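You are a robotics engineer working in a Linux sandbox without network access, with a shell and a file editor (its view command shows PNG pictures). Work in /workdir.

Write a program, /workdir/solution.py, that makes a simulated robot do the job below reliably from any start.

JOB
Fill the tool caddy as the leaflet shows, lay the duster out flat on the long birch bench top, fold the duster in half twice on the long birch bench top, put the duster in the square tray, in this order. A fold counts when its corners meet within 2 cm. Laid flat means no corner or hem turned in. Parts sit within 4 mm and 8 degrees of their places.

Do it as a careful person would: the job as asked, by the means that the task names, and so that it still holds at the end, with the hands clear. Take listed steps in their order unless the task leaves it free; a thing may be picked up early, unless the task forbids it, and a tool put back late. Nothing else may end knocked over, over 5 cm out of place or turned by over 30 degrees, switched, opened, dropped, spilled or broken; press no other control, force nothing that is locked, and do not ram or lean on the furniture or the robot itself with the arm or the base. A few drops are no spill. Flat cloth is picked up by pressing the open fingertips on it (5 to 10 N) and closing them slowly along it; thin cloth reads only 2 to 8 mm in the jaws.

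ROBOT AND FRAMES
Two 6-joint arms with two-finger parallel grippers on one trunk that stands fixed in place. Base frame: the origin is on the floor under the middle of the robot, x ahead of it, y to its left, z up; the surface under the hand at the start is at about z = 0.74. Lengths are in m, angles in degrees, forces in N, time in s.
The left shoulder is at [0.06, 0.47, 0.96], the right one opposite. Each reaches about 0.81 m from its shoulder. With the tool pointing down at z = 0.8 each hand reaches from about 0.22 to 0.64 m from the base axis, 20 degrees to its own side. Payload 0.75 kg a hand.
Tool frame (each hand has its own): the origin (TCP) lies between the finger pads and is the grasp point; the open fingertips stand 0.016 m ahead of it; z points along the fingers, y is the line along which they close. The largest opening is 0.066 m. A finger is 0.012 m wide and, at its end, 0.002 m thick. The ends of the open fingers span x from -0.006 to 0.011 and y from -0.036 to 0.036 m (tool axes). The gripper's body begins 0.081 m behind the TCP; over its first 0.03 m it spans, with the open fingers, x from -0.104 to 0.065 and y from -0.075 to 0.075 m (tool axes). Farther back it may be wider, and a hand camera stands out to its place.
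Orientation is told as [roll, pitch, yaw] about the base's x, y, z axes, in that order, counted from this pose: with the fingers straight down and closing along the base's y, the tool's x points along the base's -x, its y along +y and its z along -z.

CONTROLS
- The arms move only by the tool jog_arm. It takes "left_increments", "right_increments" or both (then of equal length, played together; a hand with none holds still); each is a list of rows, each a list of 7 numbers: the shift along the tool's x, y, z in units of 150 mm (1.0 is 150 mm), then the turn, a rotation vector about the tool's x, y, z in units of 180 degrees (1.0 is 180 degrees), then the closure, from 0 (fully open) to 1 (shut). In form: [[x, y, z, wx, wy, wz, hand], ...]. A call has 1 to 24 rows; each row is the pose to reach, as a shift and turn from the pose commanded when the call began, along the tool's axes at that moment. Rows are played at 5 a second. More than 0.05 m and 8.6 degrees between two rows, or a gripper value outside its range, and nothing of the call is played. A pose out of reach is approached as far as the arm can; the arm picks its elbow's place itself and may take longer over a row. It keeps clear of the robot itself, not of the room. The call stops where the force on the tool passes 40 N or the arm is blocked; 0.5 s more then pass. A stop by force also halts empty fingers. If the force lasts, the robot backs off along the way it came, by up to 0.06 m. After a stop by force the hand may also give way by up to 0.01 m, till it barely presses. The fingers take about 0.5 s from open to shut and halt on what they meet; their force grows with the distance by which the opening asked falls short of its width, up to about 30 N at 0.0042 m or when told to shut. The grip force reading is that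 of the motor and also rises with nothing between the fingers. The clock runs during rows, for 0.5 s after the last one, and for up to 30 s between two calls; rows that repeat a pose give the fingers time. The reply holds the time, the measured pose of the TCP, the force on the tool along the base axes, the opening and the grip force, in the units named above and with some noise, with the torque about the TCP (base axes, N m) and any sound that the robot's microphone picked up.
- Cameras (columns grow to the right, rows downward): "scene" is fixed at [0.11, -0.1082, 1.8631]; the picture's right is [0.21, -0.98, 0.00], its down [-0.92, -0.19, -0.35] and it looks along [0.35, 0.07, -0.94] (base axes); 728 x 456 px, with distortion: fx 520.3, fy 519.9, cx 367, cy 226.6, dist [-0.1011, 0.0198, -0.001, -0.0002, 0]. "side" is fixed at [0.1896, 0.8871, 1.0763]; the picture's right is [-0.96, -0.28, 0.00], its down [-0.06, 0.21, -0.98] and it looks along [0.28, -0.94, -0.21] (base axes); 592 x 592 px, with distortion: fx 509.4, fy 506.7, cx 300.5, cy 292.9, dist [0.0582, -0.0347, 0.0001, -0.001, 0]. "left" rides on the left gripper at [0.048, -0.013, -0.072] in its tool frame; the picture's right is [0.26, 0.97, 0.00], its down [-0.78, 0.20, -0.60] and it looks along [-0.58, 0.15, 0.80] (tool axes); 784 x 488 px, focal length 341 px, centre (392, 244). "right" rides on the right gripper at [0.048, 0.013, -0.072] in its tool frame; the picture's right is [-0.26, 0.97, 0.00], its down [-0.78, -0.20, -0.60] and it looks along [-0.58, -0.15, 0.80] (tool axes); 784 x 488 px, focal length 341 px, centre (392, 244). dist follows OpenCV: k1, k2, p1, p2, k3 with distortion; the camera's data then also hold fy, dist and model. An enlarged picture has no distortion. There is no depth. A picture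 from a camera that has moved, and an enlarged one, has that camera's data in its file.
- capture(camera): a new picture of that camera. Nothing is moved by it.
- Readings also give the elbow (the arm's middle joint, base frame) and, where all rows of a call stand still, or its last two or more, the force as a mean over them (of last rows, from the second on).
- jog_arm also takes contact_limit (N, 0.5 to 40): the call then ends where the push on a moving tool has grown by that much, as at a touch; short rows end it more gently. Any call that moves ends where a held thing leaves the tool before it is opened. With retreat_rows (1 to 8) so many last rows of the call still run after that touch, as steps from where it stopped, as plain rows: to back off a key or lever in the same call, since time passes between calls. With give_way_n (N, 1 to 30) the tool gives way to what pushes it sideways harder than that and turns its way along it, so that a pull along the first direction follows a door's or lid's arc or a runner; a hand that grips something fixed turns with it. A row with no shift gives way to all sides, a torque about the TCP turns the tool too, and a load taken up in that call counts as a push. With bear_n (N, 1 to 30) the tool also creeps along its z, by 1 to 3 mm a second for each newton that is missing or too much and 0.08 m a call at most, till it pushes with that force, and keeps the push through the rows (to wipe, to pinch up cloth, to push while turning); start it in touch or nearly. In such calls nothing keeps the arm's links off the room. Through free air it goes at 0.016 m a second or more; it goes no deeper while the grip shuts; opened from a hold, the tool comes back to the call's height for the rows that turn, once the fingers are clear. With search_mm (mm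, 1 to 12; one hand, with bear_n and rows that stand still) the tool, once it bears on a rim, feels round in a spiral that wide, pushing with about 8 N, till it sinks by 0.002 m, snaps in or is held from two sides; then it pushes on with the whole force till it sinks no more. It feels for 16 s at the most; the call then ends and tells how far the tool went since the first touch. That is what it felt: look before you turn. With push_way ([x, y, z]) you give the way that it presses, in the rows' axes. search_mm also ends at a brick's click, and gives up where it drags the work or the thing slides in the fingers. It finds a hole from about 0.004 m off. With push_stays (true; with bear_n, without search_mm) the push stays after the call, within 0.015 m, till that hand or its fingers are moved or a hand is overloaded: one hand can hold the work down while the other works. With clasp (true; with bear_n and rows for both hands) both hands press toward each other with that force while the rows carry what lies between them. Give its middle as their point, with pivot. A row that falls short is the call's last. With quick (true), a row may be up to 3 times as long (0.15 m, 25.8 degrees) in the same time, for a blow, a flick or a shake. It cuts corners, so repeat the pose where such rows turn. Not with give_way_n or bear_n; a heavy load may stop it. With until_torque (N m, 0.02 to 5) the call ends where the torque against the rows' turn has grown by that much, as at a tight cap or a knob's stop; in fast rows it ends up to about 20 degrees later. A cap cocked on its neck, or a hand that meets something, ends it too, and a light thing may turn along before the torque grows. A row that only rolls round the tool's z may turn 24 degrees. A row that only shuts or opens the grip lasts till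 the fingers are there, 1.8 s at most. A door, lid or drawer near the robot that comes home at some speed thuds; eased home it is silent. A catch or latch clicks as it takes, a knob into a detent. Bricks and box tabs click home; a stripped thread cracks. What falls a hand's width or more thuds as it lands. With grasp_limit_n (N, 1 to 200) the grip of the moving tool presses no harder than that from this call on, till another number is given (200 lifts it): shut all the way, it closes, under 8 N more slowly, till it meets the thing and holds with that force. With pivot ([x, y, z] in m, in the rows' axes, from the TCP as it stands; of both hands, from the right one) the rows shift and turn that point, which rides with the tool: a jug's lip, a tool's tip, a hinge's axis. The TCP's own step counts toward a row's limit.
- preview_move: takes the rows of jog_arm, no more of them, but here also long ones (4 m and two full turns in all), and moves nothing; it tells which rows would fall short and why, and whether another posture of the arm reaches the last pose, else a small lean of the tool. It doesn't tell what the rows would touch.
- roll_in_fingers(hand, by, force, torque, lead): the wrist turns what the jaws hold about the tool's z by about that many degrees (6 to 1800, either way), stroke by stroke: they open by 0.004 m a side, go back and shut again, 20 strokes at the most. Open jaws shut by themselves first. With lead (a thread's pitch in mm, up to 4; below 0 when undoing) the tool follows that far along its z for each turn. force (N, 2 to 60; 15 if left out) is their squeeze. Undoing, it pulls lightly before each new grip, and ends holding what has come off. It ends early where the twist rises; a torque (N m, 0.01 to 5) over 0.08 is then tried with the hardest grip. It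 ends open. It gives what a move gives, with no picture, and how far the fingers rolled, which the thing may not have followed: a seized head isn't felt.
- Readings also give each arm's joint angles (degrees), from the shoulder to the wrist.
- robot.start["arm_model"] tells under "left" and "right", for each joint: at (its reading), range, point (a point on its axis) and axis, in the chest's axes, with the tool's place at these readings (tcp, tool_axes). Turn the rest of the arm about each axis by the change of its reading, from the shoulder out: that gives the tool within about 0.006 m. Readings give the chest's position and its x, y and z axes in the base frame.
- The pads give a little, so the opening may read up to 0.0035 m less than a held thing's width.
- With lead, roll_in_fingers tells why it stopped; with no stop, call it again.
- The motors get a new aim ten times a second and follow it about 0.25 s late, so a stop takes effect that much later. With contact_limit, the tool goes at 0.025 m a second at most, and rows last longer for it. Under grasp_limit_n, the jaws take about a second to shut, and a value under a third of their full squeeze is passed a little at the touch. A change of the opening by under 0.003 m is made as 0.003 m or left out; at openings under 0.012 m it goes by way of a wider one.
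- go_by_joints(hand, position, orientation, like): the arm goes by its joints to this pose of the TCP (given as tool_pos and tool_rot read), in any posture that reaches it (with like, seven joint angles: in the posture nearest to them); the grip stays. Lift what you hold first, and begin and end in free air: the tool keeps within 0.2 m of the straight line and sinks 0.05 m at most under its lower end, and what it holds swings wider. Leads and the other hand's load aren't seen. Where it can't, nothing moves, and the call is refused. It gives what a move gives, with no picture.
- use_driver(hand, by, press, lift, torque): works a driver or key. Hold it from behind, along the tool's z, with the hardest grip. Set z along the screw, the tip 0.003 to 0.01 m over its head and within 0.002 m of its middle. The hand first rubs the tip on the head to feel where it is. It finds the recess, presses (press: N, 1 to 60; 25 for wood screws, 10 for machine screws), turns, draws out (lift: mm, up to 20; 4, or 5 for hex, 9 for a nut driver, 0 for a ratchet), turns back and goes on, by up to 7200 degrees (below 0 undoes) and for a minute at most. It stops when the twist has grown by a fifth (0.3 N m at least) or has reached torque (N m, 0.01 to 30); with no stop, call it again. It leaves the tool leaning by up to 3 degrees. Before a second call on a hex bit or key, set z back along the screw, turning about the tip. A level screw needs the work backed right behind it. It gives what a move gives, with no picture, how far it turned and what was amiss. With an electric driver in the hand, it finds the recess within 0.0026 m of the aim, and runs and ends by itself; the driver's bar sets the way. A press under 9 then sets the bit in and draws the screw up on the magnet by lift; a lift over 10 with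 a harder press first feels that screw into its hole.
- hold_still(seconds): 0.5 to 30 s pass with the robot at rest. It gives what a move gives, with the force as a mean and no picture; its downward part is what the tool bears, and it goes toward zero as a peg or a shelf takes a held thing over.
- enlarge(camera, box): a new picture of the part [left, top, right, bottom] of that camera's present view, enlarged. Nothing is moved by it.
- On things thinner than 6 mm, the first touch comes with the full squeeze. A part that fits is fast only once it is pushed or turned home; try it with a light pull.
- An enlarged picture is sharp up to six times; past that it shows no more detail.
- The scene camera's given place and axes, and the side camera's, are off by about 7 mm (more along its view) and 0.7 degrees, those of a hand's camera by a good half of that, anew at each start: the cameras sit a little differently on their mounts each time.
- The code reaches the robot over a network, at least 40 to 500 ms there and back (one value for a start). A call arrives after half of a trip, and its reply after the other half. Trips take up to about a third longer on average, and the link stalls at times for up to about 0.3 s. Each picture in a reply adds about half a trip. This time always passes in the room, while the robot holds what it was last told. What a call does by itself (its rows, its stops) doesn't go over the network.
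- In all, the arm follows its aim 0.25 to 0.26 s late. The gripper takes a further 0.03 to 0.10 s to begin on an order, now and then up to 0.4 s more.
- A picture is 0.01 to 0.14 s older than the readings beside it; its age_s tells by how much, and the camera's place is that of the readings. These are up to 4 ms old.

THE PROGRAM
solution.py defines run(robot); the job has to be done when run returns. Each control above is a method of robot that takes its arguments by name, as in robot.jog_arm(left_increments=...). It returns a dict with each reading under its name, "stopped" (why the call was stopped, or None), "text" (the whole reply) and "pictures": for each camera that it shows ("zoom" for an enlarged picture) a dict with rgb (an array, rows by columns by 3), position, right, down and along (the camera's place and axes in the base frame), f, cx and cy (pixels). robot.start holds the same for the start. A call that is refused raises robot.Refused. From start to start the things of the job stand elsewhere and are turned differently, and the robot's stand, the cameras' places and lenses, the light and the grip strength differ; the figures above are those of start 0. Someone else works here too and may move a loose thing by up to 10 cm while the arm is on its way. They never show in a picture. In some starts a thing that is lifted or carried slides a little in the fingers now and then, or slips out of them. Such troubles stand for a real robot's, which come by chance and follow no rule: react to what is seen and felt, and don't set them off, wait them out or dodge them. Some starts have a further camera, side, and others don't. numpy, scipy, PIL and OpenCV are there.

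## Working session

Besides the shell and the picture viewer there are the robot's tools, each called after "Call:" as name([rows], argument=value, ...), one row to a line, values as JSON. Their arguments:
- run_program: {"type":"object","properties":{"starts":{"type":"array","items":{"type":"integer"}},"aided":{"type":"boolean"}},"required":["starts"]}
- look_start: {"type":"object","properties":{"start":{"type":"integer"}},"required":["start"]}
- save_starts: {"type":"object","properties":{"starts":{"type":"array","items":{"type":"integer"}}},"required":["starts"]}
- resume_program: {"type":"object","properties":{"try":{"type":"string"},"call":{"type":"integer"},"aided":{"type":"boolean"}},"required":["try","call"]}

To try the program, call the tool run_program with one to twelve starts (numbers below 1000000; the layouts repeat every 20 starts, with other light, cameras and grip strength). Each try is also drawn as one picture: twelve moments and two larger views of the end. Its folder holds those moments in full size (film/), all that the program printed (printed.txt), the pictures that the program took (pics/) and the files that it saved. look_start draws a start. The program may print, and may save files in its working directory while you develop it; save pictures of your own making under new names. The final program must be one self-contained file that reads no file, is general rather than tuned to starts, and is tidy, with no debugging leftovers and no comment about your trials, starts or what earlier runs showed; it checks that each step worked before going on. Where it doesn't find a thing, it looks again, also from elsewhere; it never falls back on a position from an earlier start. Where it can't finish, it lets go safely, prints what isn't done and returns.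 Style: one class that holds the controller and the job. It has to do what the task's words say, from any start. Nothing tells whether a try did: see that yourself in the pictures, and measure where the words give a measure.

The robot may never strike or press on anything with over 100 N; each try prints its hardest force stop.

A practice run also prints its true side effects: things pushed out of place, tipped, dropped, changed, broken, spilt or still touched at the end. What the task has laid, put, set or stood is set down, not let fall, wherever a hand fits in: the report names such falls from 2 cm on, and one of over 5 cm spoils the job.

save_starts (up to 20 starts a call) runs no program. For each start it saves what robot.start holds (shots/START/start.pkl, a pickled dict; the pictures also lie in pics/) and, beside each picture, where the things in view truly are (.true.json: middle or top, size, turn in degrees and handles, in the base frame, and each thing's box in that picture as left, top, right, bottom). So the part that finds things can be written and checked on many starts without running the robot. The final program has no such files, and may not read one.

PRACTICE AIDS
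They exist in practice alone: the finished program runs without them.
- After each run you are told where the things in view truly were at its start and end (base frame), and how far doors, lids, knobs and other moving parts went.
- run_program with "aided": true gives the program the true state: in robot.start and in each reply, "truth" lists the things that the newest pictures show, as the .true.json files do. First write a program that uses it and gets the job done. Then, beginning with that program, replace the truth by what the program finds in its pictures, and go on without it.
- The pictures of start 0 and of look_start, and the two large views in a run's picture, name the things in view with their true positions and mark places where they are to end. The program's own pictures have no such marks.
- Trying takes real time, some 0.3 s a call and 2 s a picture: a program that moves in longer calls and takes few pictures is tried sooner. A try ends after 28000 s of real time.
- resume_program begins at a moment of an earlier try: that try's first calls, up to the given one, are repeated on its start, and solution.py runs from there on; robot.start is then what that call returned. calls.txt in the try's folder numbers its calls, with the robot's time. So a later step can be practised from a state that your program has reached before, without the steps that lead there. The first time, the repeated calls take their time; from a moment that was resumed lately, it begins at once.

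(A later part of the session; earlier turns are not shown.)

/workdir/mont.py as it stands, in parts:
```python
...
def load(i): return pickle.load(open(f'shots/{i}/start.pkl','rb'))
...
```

View /workdir/v/m0.png

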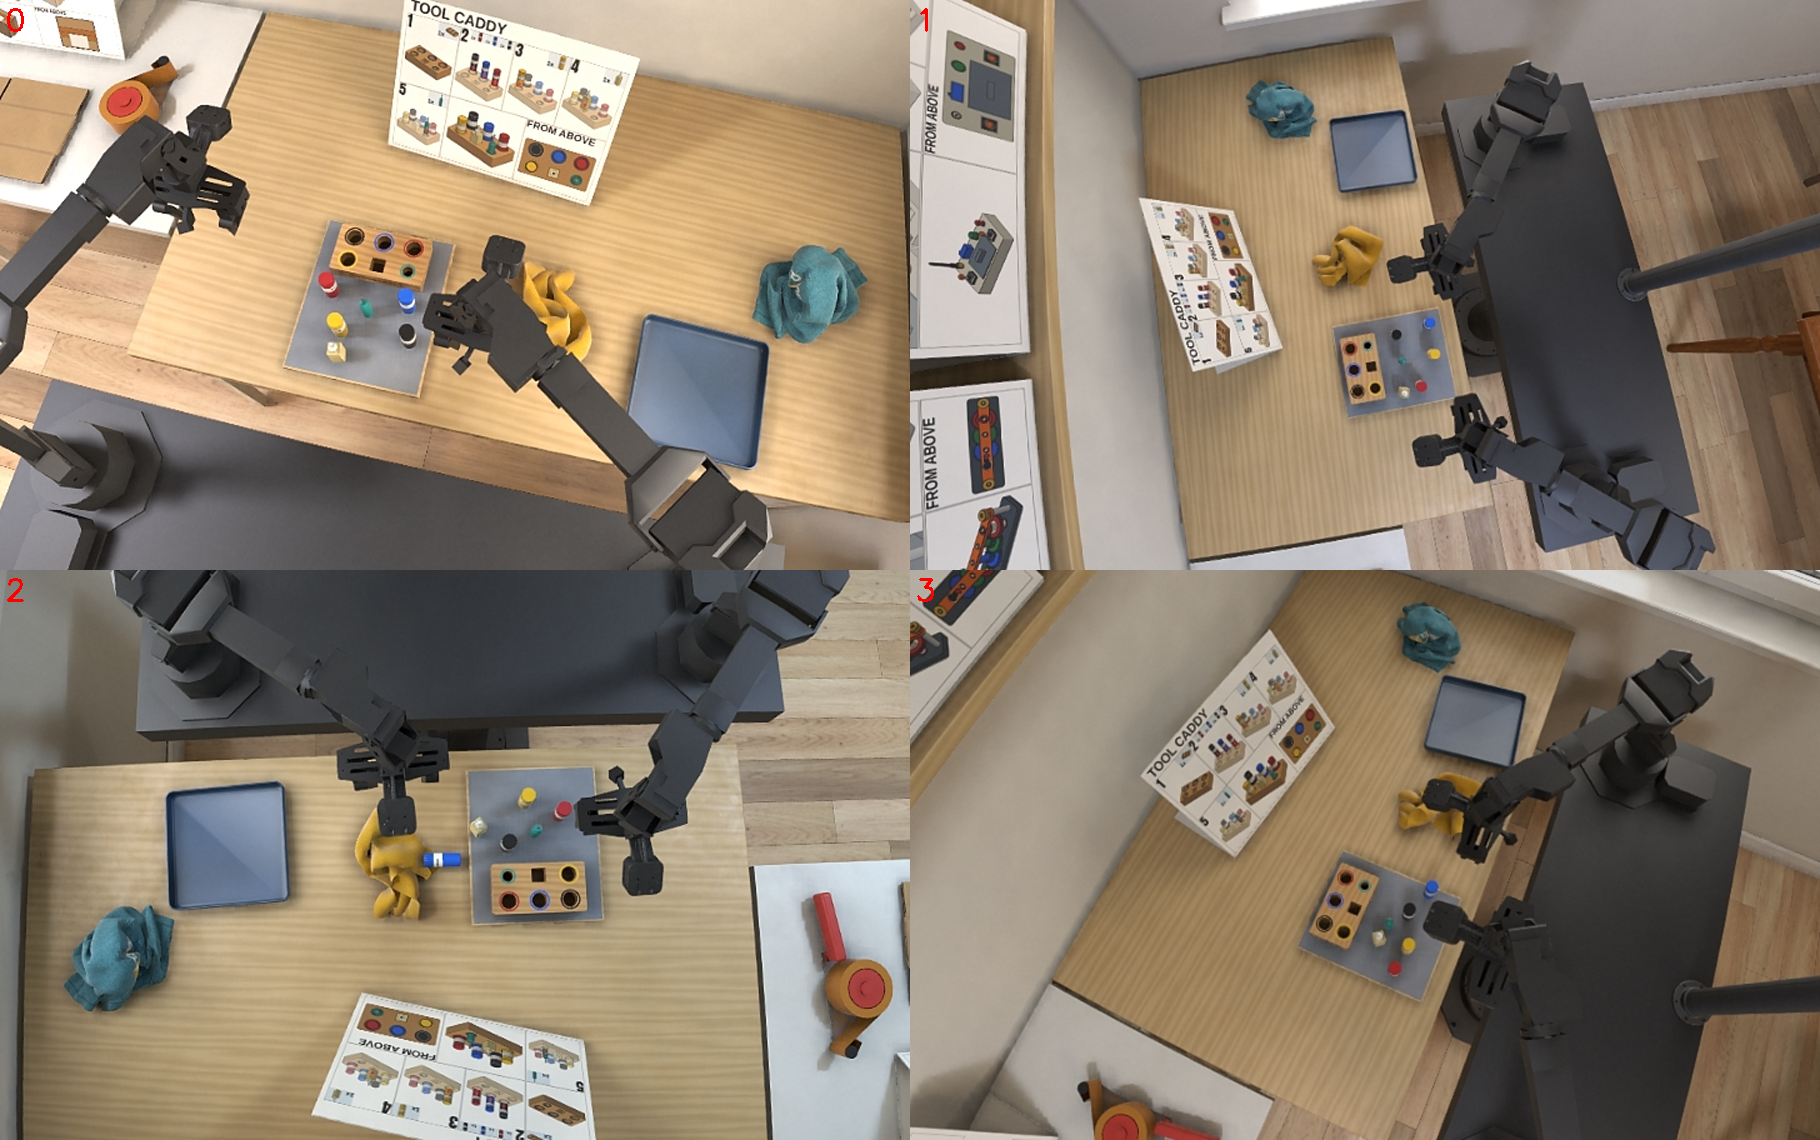

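View /workdir/v/m1.png

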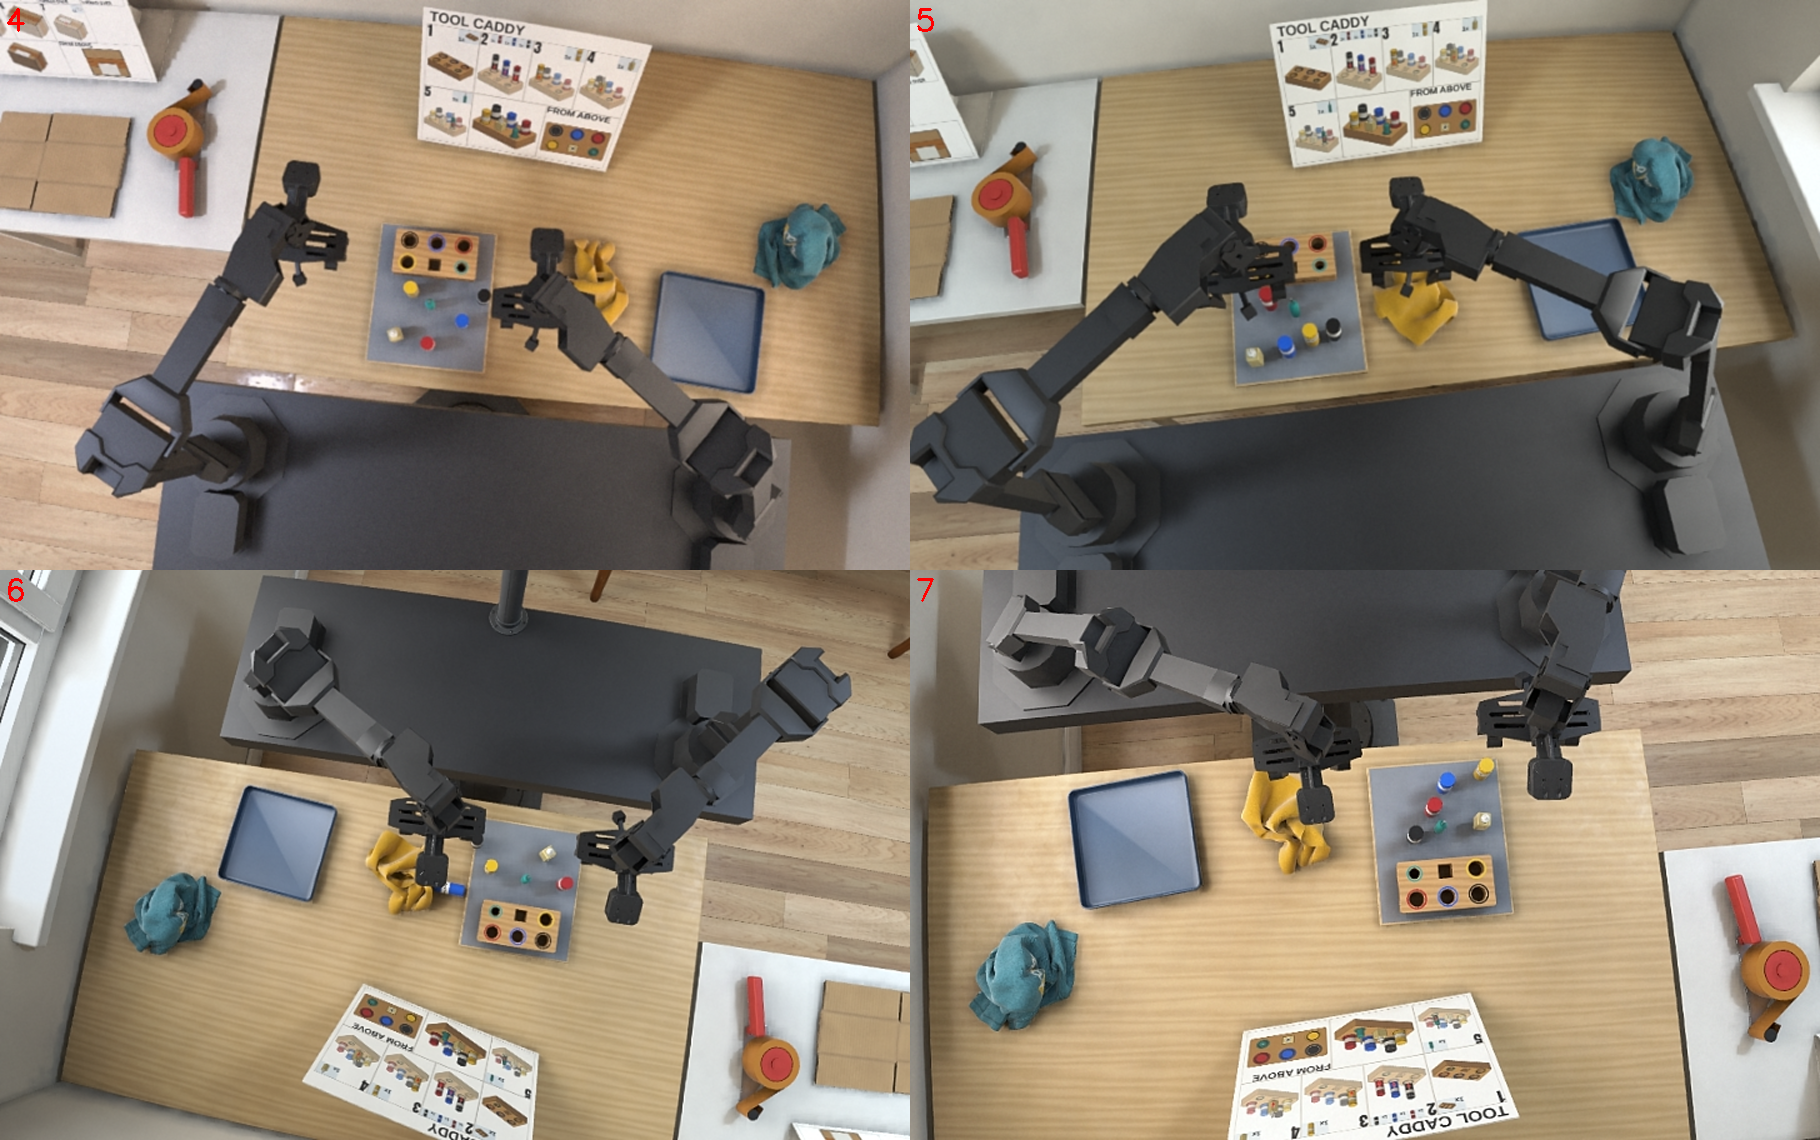

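View /workdir/v/m2.png

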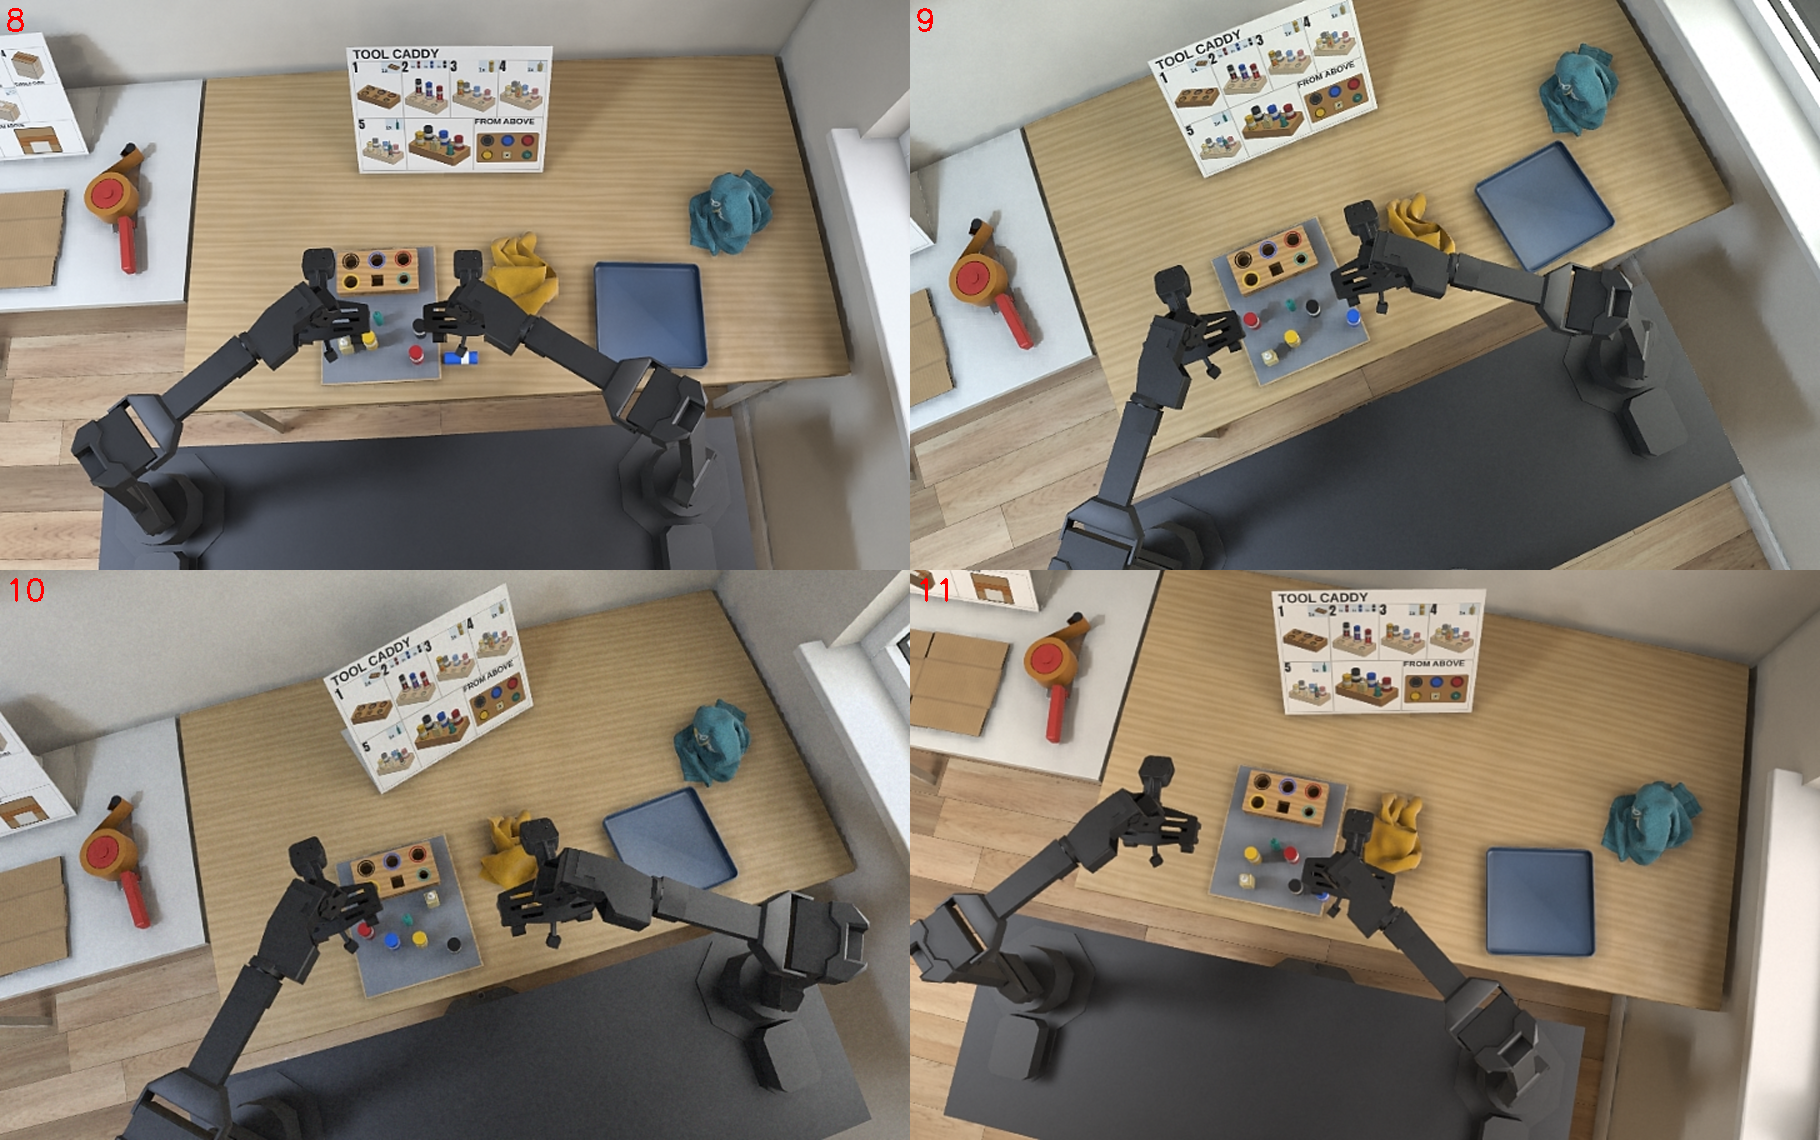

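View /workdir/v/m3.png

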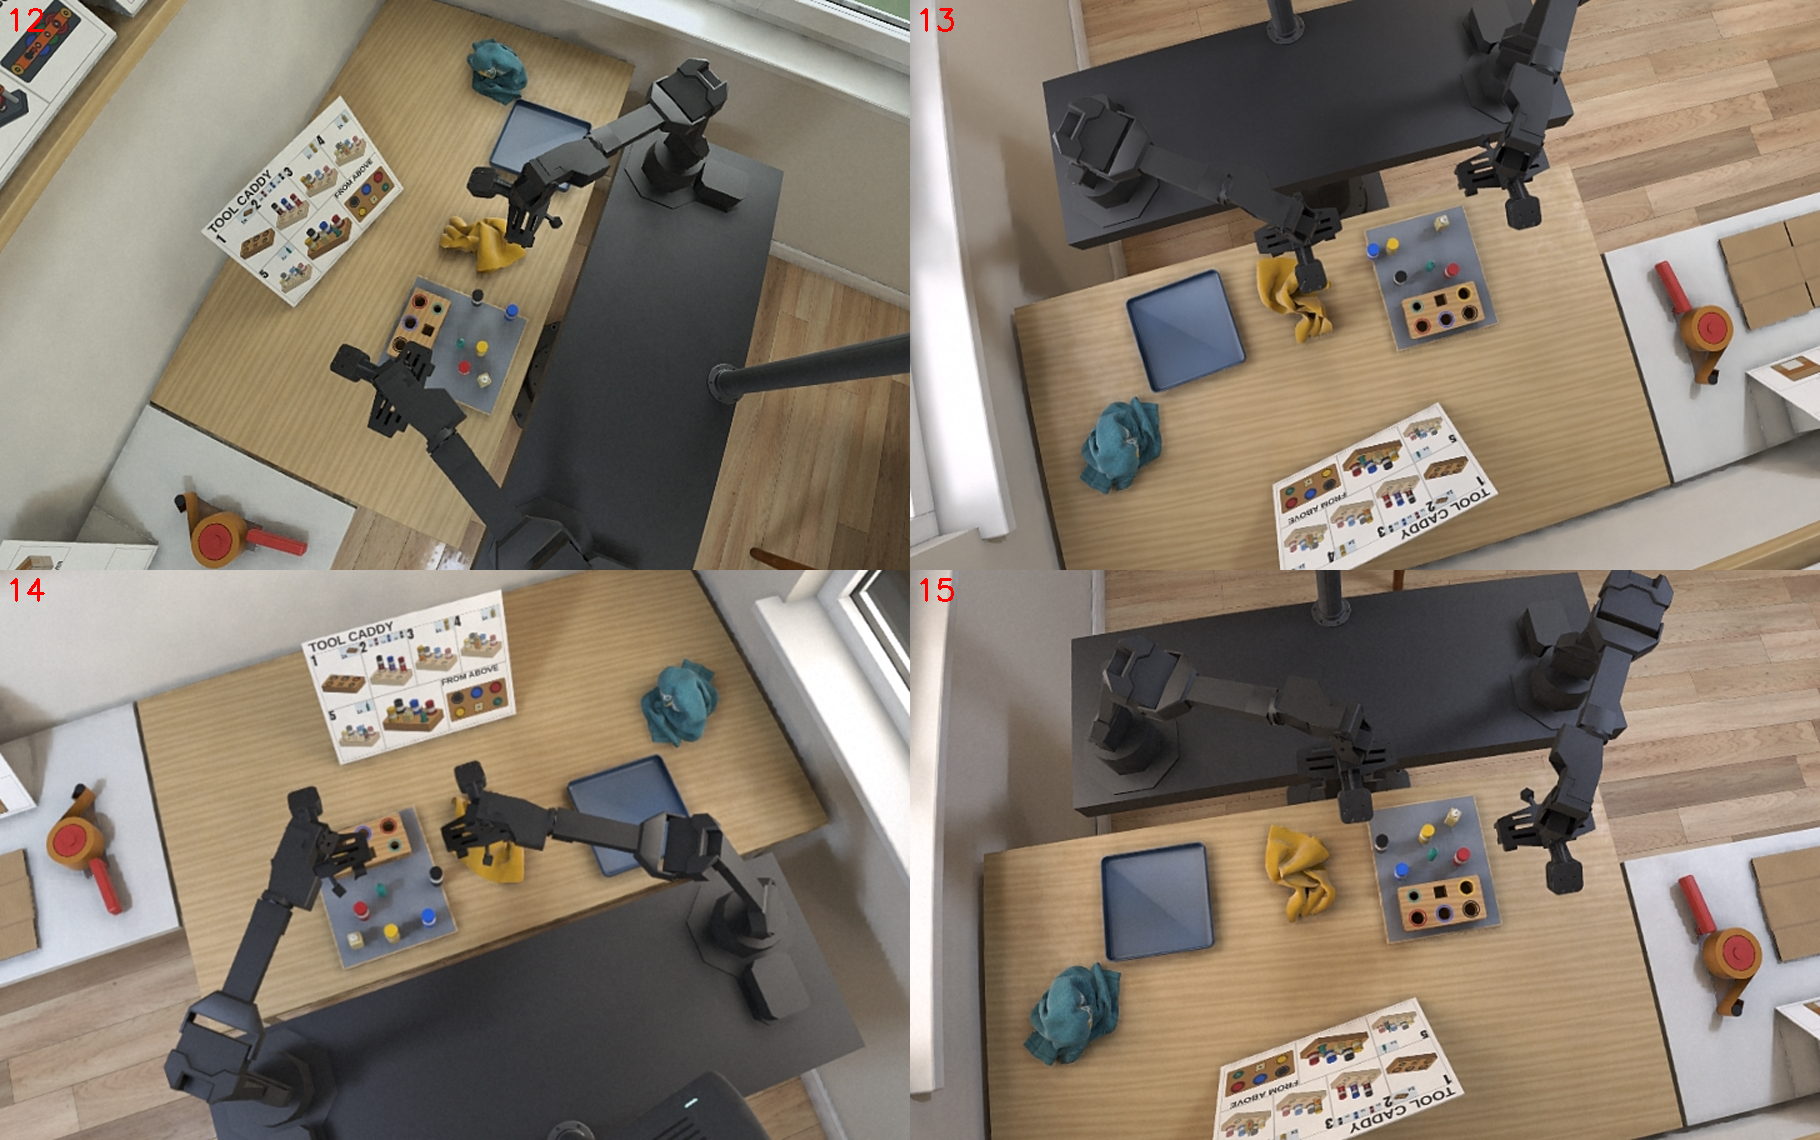

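View /workdir/v/m4.png

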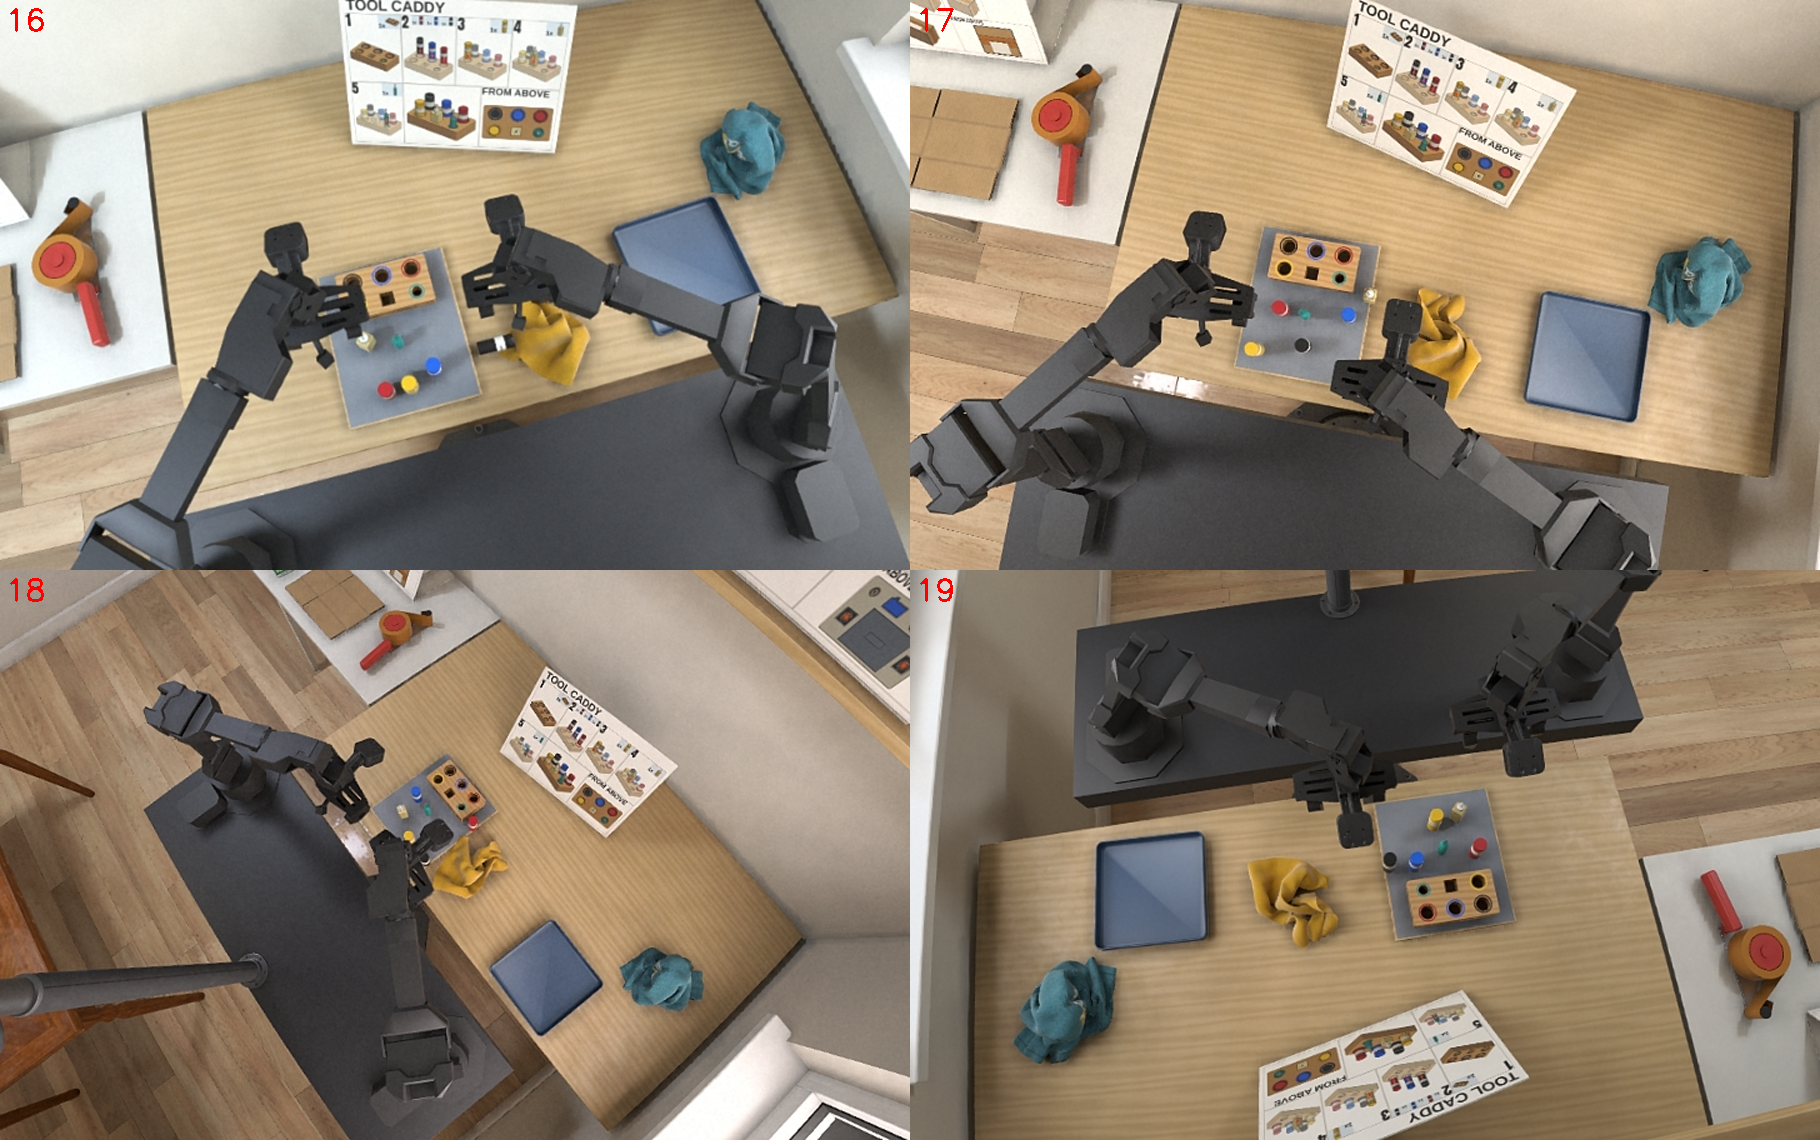

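```bash
cd /workdir; cat > solution.py <<'E'
import numpy as np, cv2, time, os, sys, pickle
from scipy.spatial.transform import Rotation as Rot
R0=np.diag([-1.,1,-1])
def run(robot):
    print(os.getcwd(), sys.path, [a for a in dir(robot) if not a.startswith('_')])
    s=robot.start
    print(list(s.keys()))
    print(s['truth'])
    t=time.time()
    rows=lambda d,n:[[d[0]*k/n/.15,d[1]*k/n/.15,d[2]*k/n/.15,0,0,0,0] for k in range(1,n+1)]
    r=robot.jog_arm(left_increments=rows([0.05,0.1,0],8),right_increments=rows([0.05,-0.3,0],8))
    print(time.time()-t, r['text'], list(r.keys()), list(r['pictures']))
    print(r['truth'])
    r=robot.capture(camera='scene'); print(r['text'], list(r.keys()))
    for box in ([305,0,515,170],[225,170,365,320],[400,190,490,300],[260,175,350,240]):
        r=robot.enlarge(camera='scene',box=box); print(r['text']); p=r['pictures']['zoom']; print({k:(v if k!='rgb' else v.shape) for k,v in p.items()})
    r=robot.hold_still(seconds=1); print(r['text'])
    r=robot.preview_move(left_increments=rows([-0.5,0,0.25],10)); print(r['text'],list(r.keys()))
    r=robot.preview_move(right_increments=rows([-0.5,0,0.25],10)); print(r['text'])
    print(time.time()-t)
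E
```

```text
(no output)
```

Call:
run_program(starts=[0], aided=true)

```text
start 0: the program ran to its end; ended at 5 s after 9 calls; force stops 0; side effects: none; picture: runs/002_start0/film.png
truly, at the start (base frame, m): parts tube middle [0.394, 0.044, 0.783], turned 16.0 degrees; parts tube middle [0.456, 0.061, 0.783], turned 40.0 degrees; parts tube middle [0.456, 0.205, 0.783], turned 17.0 degrees; parts tube middle [0.387, 0.169, 0.783], turned -112.0 degrees; gear oil dropper middle [0.342, 0.16, 0.789], turned -168.0 degrees; round pin punch middle [0.43, 0.13, 0.791], turned -90.0 degrees; duster middle [0.494, -0.188, 0.756], its own corners [[0.578, -0.139, 0.741], [0.59, -0.223, 0.748], [0.405, -0.196, 0.741], [0.432, -0.128, 0.741]], 27% lying open; long birch bench top top [0.67, -0.16, 0.74], turned -90.0 degrees; square tray top [0.413, -0.469, 0.744], turned -93.0 degrees; tool caddy middle [0.535, 0.13, 0.766], turned -90.0 degrees; caddy board middle [0.45, 0.13, 0.744], turned -90.0 degrees
truly, at the end (base frame, m): parts tube middle [0.394, 0.044, 0.783], turned 16.0 degrees; parts tube middle [0.456, 0.061, 0.783], turned 40.0 degrees; parts tube middle [0.456, 0.205, 0.783], turned 17.0 degrees; parts tube middle [0.387, 0.169, 0.783], turned -112.0 degrees; gear oil dropper middle [0.342, 0.16, 0.789], turned -168.0 degrees; round pin punch middle [0.43, 0.13, 0.791], turned -90.0 degrees; duster middle [0.494, -0.188, 0.756], its own corners [[0.578, -0.139, 0.741], [0.59, -0.223, 0.748], [0.405, -0.196, 0.741], [0.432, -0.128, 0.741]], 27% lying open; long birch bench top top [0.67, -0.16, 0.74], turned -90.0 degrees; square tray top [0.413, -0.469, 0.744], turned -93.0 degrees; square tray middle [0.413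, -0.469, 0.752], turned -93.0 degrees; caddy board middle [0.45, 0.13, 0.744], turned -90.0 degrees; tool caddy middle [0.535, 0.13, 0.766], turned -90.0 degrees
_top_z': [0.749, 0.783]}]
taken ['stopped', 'text', 'taken', 'truth', 'pictures']
2.57 times; it has an f, cx and cy of its own
{'position': array([ 0.11  , -0.1082,  1.8631]), 'right': array([ 0.2052, -0.9787,  0.    ]), 'down': array([-0.9152, -0.1919, -0.3543]), 'along': array([ 0.3468,  0.0727, -0.9351]), 'f': 1339.6, 'cx': 249.5, 'cy': 599.4, 'age_s': 0.077, 'rgb': (453, 728, 3)}
2.99 times; it has an f, cx and cy of its own
{'position': array([ 0.11  , -0.1082,  1.8631]), 'right': array([ 0.2052, -0.9787,  0.    ]), 'down': array([-0.9152, -0.1919, -0.3543]), 'along': array([ 0.3468,  0.0727, -0.9351]), 'f': 1555.1, 'cx': 581.4, 'cy': 170.6, 'age_s': 0.094, 'rgb': (453, 728, 3)}
4.09 times; it has an f, cx and cy of its own
{'position': array([ 0.11  , -0.1082,  1.8631]), 'right': array([ 0.2052, -0.9787,  0.    ]), 'down': array([-0.9152, -0.1919, -0.3543]), 'along': array([ 0.3468,  0.0727, -0.9351]), 'f': 2127.7, 'cx': 42.8, 'cy': 150.4, 'age_s': 0.064, 'rgb': (453, 728, 3)}
6.94 times; it has an f, cx and cy of its own
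{'position': array([ 0.11  , -0.1082,  1.8631]), 'right': array([ 0.2052, -0.9787,  0.    ]), 'down': array([-0.9152, -0.1919, -0.3543]), 'along': array([ 0.3468,  0.0727, -0.9351]), 'f': 3611.7, 'cx': 796.1, 'cy': 359.8, 'age_s': 0.055, 'rgb': (453, 728, 3)}
clock: 4.7
left_tool_pos: [0.3827, 0.4219, 1.0372]
left_tool_rot: [0.4, 1.5, 0.0]
left_wrist_force: [7.1, -2.8, 2.3]
left_mean force: [7.34, -1.92, 2.08]
left_moment: [0.01, 0.12, 0.11]
left_gripper_width: 0.066
left_finger_force: 0.1
left_joint angles: [8.6, -5.1, 0.0, 100.3, -0.2, 86.3, 8.5]
left_elbow: [0.092, 0.4649, 1.264]
right_tool_pos: [0.2909, -0.391, 1.0123]
right_tool_rot: [-0.2, 0.8, 0.4]
right_wrist_force: [5.4, 4.0, 1.7]
right_mean force: [5.31, 3.05, 1.76]
right_moment: [-0.01, -0.07, -0.11]
right_gripper_width: 0.066
right_finger_force: 0.1
right_joint angles: [18.9, -20.4, 0.0, 120.0, 0.1, 81.3, 18.5]
right_elbow: [0.0139, -0.4861, 1.2619]
chest position: [-0.0002, -0.0, 0.96]
chest axes: [[1.0, 0.0, 0.0], [0.0, 1.0, 0.0], [0.0, 0.0, 1.0]]
left hand would fall short: row 6, 7, 8, 9, 10 (row 6: the arm is stretched; short by 0.045 m and 0.0 degrees; no clear posture reaches the last pose from here) ['stopped', 'text', 'left hand would fall short', 'truth', 'pictures']
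right hand would fall short: row 8, 9, 10 (row 8: joint 2 at its end (1 is at the shoulder); short by 0.042 m and 0.0 degrees; no clear posture reaches the last pose from here)
7.7730629444122314
```

```bash
cd /workdir; ls -R runs/002_start0 | head -50; head -c 1500 runs/002_start0/printed.txt; echo; grep -n -A22 "^[0-9.]* clock" runs/002_start0/printed.txt | cut -c1-400; cat runs/002_start0/calls.txt | cut -c1-200
```

```text
runs/002_start0:
calls.txt
film
film.png
pics
printed.txt
solution.py

runs/002_start0/film:
00_0s.png
01_0s.png
02_0s.png
03_2s.png
04_2s.png
05_2s.png
06_2s.png
07_2s.png
08_2s.png
09_5s.png
10_5s.png
11_5s.png

runs/002_start0/pics:
000_left.json
000_left.png
000_right.json
000_right.png
000_scene.json
000_scene.png
000_side.json
000_side.png
002_scene.json
002_scene.png
003_zoom.json
003_zoom.png
004_zoom.json
004_zoom.png
005_zoom.json
005_zoom.png
006_zoom.json
006_zoom.png
['stopped', 'text', 'clock', 'left_tool_pos', 'left_tool_rot', 'left_wrist_force', 'left_moment', 'left_gripper_width', 'left_finger_force', 'left_joint angles', 'left_elbow', 'right_tool_pos', 'right_tool_rot', 'right_wrist_force', 'right_moment', 'right_gripper_width', 'right_finger_force', 'right_joint angles', 'right_elbow', 'chest position', 'chest axes', 'truth', 'pictures', 'arm_model']
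[{'name': 'parts tube', 'centre': [0.394, 0.044, 0.783], 'size': [0.027, 0.027, 0.068], 'yaw': 16.0, 'tilt': 0, 'foot_top_z': [0.749, 0.817]}, {'name': 'parts tube', 'centre': [0.456, 0.061, 0.783], 'size': [0.027, 0.027, 0.068], 'yaw': 40.0, 'tilt': 0, 'foot_top_z': [0.749, 0.817]}, {'name': 'parts tube', 'centre': [0.456, 0.205, 0.783], 'size': [0.027, 0.027, 0.068], 'yaw': 17.0, 'tilt': 0, 'foot_top_z': [0.749, 0.817]}, {'name': 'parts tube', 'centre': [0.387, 0.169, 0.783], 'size': [0.027, 0.027, 0.068], 'yaw': -112.0, 'tilt': 0, 'foot_top_z': [0.749, 0.817]}, {'name': 'gear oil dropper', 'centre': [0.342, 0.16, 0.789], 'size': [0.024, 0.024, 0.08], 'yaw'
4:2.0667262077331543 clock: 2.2
5-left_tool_pos: [0.3831, 0.4217, 1.0373]
6-left_tool_rot: [0.4, 1.4, 0.0]
7-left_wrist_force: [7.0, -1.8, 2.2]
8-left_moment: [-0.03, 0.07, 0.08]
9-left_gripper_width: 0.066
10-left_finger_force: 0.1
11-left_joint angles: [8.6, -5.0, 0.0, 100.2, -0.2, 86.3, 8.5]
12-left_elbow: [0.0933, 0.4649, 1.264]
13-right_tool_pos: [0.2915, -0.3904, 1.0127]
14-right_tool_rot: [-0.2, 0.7, 0.2]
15-right_wrist_force: [4.8, 2.2, 1.5]
16-right_moment: [0.01, -0.11, -0.09]
17-right_gripper_width: 0.066
18-right_finger_force: 0.1
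19-right_joint angles: [18.9, -20.3, 0.0, 119.8, 0.1, 81.3, 18.6]
20-right_elbow: [0.0139, -0.4861, 1.2619]
21-left joints allow a turn about the tool's z of: [180.0, -160.0]
22-right joints allow a turn about the tool's z of: [150.0, -190.0]
23-chest position: [-0.0002, -0.0, 0.96]
24-chest axes: [[1.0, 0.0, 0.0], [0.0, 1.0, 0.0], [0.0, 0.0, 1.0]] ['stopped', 'text', 'clock', 'left_tool_pos', 'left_tool_rot', 'left_wrist_force', 'left_moment', 'left_gripper_width', 'left_finger_force', 'left_joint angles', 'left_elbow', 'right_tool_pos', 'right_tool_rot', 'right_wrist_force', 'right_moment', 'right_gripper_width', 'right_finger_force', 'right_joint angles', 'right_elbow', "l
25-[{'name': 'parts tube', 'centre': [0.394, 0.044, 0.783], 'size': [0.027, 0.027, 0.068], 'yaw': 16.0, 'tilt': 0, 'foot_top_z': [0.749, 0.817]}, {'name': 'parts tube', 'centre': [0.456, 0.061, 0.783], 'size': [0.027, 0.027, 0.068], 'yaw': 40.0, 'tilt': 0, 'foot_top_z': [0.749, 0.817]}, {'name': 'parts tube', 'centre': [0.456, 0.205, 0.783], 'size': [0.027, 0.027, 0.068], 'yaw': 17.0, 'tilt': 0, '
26-taken ['stopped', 'text', 'taken', 'truth', 'pictures']
1 2.2 s jog_arm
2 2.4 s capture
3 2.5 s enlarge
4 2.7 s enlarge
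5 2.8 s enlarge
6 3.0 s enlarge
7 4.7 s hold_still
8 4.8 s preview_move
9 4.9 s preview_move
```

```bash
cd /workdir; cat > tile.py <<'E'
import sys,cv2,numpy as np
# tile.py out cols scale files...
out,cols,sc=sys.argv[1],int(sys.argv[2]),float(sys.argv[3])
ims=[]
for f in sys.argv[4:]:
    im=cv2.imread(f); im=cv2.resize(im,None,fx=sc,fy=sc,interpolation=cv2.INTER_AREA if sc<1 else cv2.INTER_CUBIC)
    cv2.putText(im,f.split('/')[-1][:-4],(3,14),0,0.5,(0,0,255),1,cv2.LINE_AA); ims.append(im)
h=max(i.shape[0] for i in ims); w=max(i.shape[1] for i in ims)
rows=(len(ims)+cols-1)//cols
M=np.zeros((rows*h,cols*w,3),np.uint8)
for k,i in enumerate(ims): M[k//cols*h:k//cols*h+i.shape[0],k%cols*w:k%cols*w+i.shape[1]]=i
cv2.imwrite(out,M)
E
python3 tile.py v/a.png 2 1 runs/002_start0/pics/00[3-6]_zoom.png
```

```text
(no output)
```

View /workdir/v/a.png

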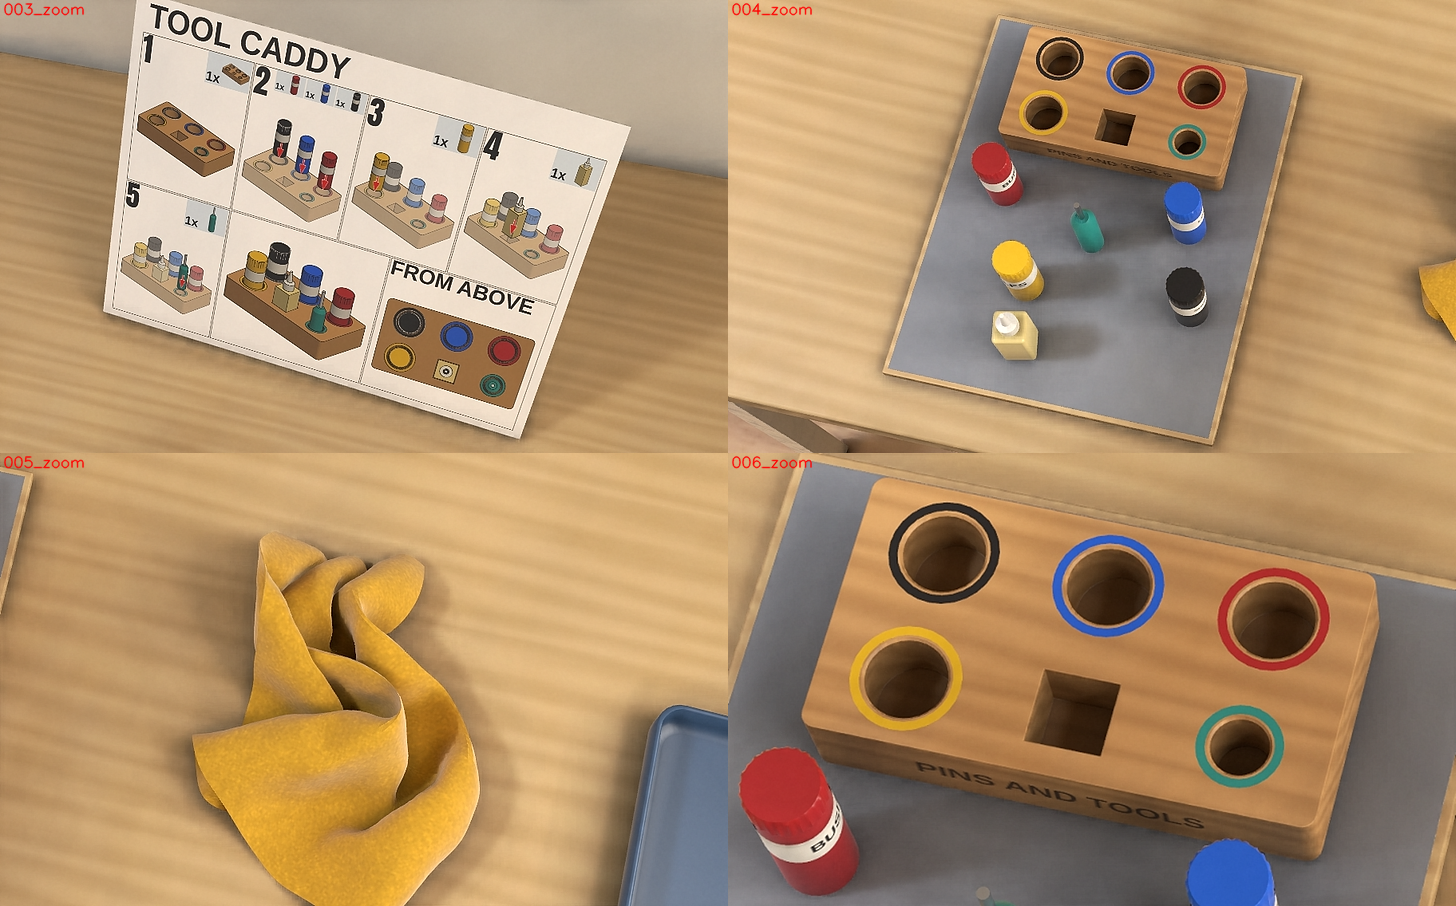

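```bash
cd /workdir; mkdir -p dev; cat > dev/u.py <<'E'
import numpy as np, cv2, json, pickle
def loadpic(path):
    p=json.load(open(path[:-4]+'.json'))
    for k in ('position','right','down','along','dist'):
        if k in p: p[k]=np.array(p[k],float)
    p['rgb']=cv2.imread(path)[:,:,::-1].copy()
    return p
def proj(p,P):
    P=np.asarray(P,float); d=P-p['position']
    x=d@p['right']; y=d@p['down']; z=d@p['along']
    x=x/z; y=y/z
    if 'dist' in p:
        k1,k2,p1,p2,k3=p['dist']; r=x*x+y*y; g=1+k1*r+k2*r*r+k3*r**3
        x,y=x*g+2*p1*x*y+p2*(r+2*x*x), y*g+p1*(r+2*y*y)+2*p2*x*y
    return np.stack([p['cx']+p['f']*x,p['cy']+p.get('fy',p['f'])*y],-1)
def top(p,x0,x1,y0,y1,z,res):
    X,Y=np.meshgrid(np.arange(x1,x0,-res),np.arange(y1,y0,-res),indexing='ij')
    uv=proj(p,np.stack([X,Y,np.full_like(X,z)],-1)).astype(np.float32)
    return cv2.remap(p['rgb'],uv[...,0],uv[...,1],cv2.INTER_LINEAR)
def save(name,im): cv2.imwrite(name,im[:,:,::-1] if im.ndim==3 else im)
E
python3 - <<'E'
import sys; sys.path.insert(0,'/workdir/dev')
from u import *
p=loadpic('/workdir/runs/002_start0/pics/006_zoom.png')
res=0.0002
im=top(p,0.465,0.605,0.02,0.24,0.783,res)
hsv=cv2.cvtColor(im,cv2.COLOR_RGB2HSV).astype(int)
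H,S,V=hsv[...,0],hsv[...,1],hsv[...,2]
ms=dict(red=((H<6)|(H>172))&(S>150),blue=(H>100)&(H<125)&(S>120),teal=(H>70)&(H<95)&(S>80),yel=(H>19)&(H<30)&(S>170)&(V>170),blk=(V<70)&(S<70))
for k,m in ms.items():
    cs,h=cv2.findContours(m.astype(np.uint8),cv2.RETR_CCOMP,cv2.CHAIN_APPROX_NONE)
    for c in cs:
        if cv2.contourArea(c)>8000:
            (u,v),(a,b),t=cv2.fitEllipse(c); print(k,round(0.605-v*res,4),round(0.24-u*res,4),round(a*res,4),round(b*res,4))
for k in range(0,1100,50): cv2.line(im,(k,0),(k,8),(255,0,0)); cv2.line(im,(0,k),(8,k),(255,0,0))
save('/workdir/v/a.png',im)
E
```

```text
red 0.4731 0.2096 0.0197 0.0327
red 0.5601 0.0699 0.0361 0.0362
red 0.5601 0.0699 0.0308 0.0309
blue 0.4726 0.0627 0.0185 0.0303
blue 0.5605 0.1256 0.0359 0.036
blue 0.5605 0.1256 0.0311 0.0311
teal 0.5143 0.0703 0.028 0.028
teal 0.5142 0.0703 0.0231 0.0232
yel 0.5153 0.1818 0.0362 0.0362
yel 0.5152 0.1818 0.0308 0.0309
blk 0.561 0.1814 0.0349 0.0351
blk 0.561 0.1814 0.0319 0.032
blk 0.5972 0.225 0.0152 0.1228
```

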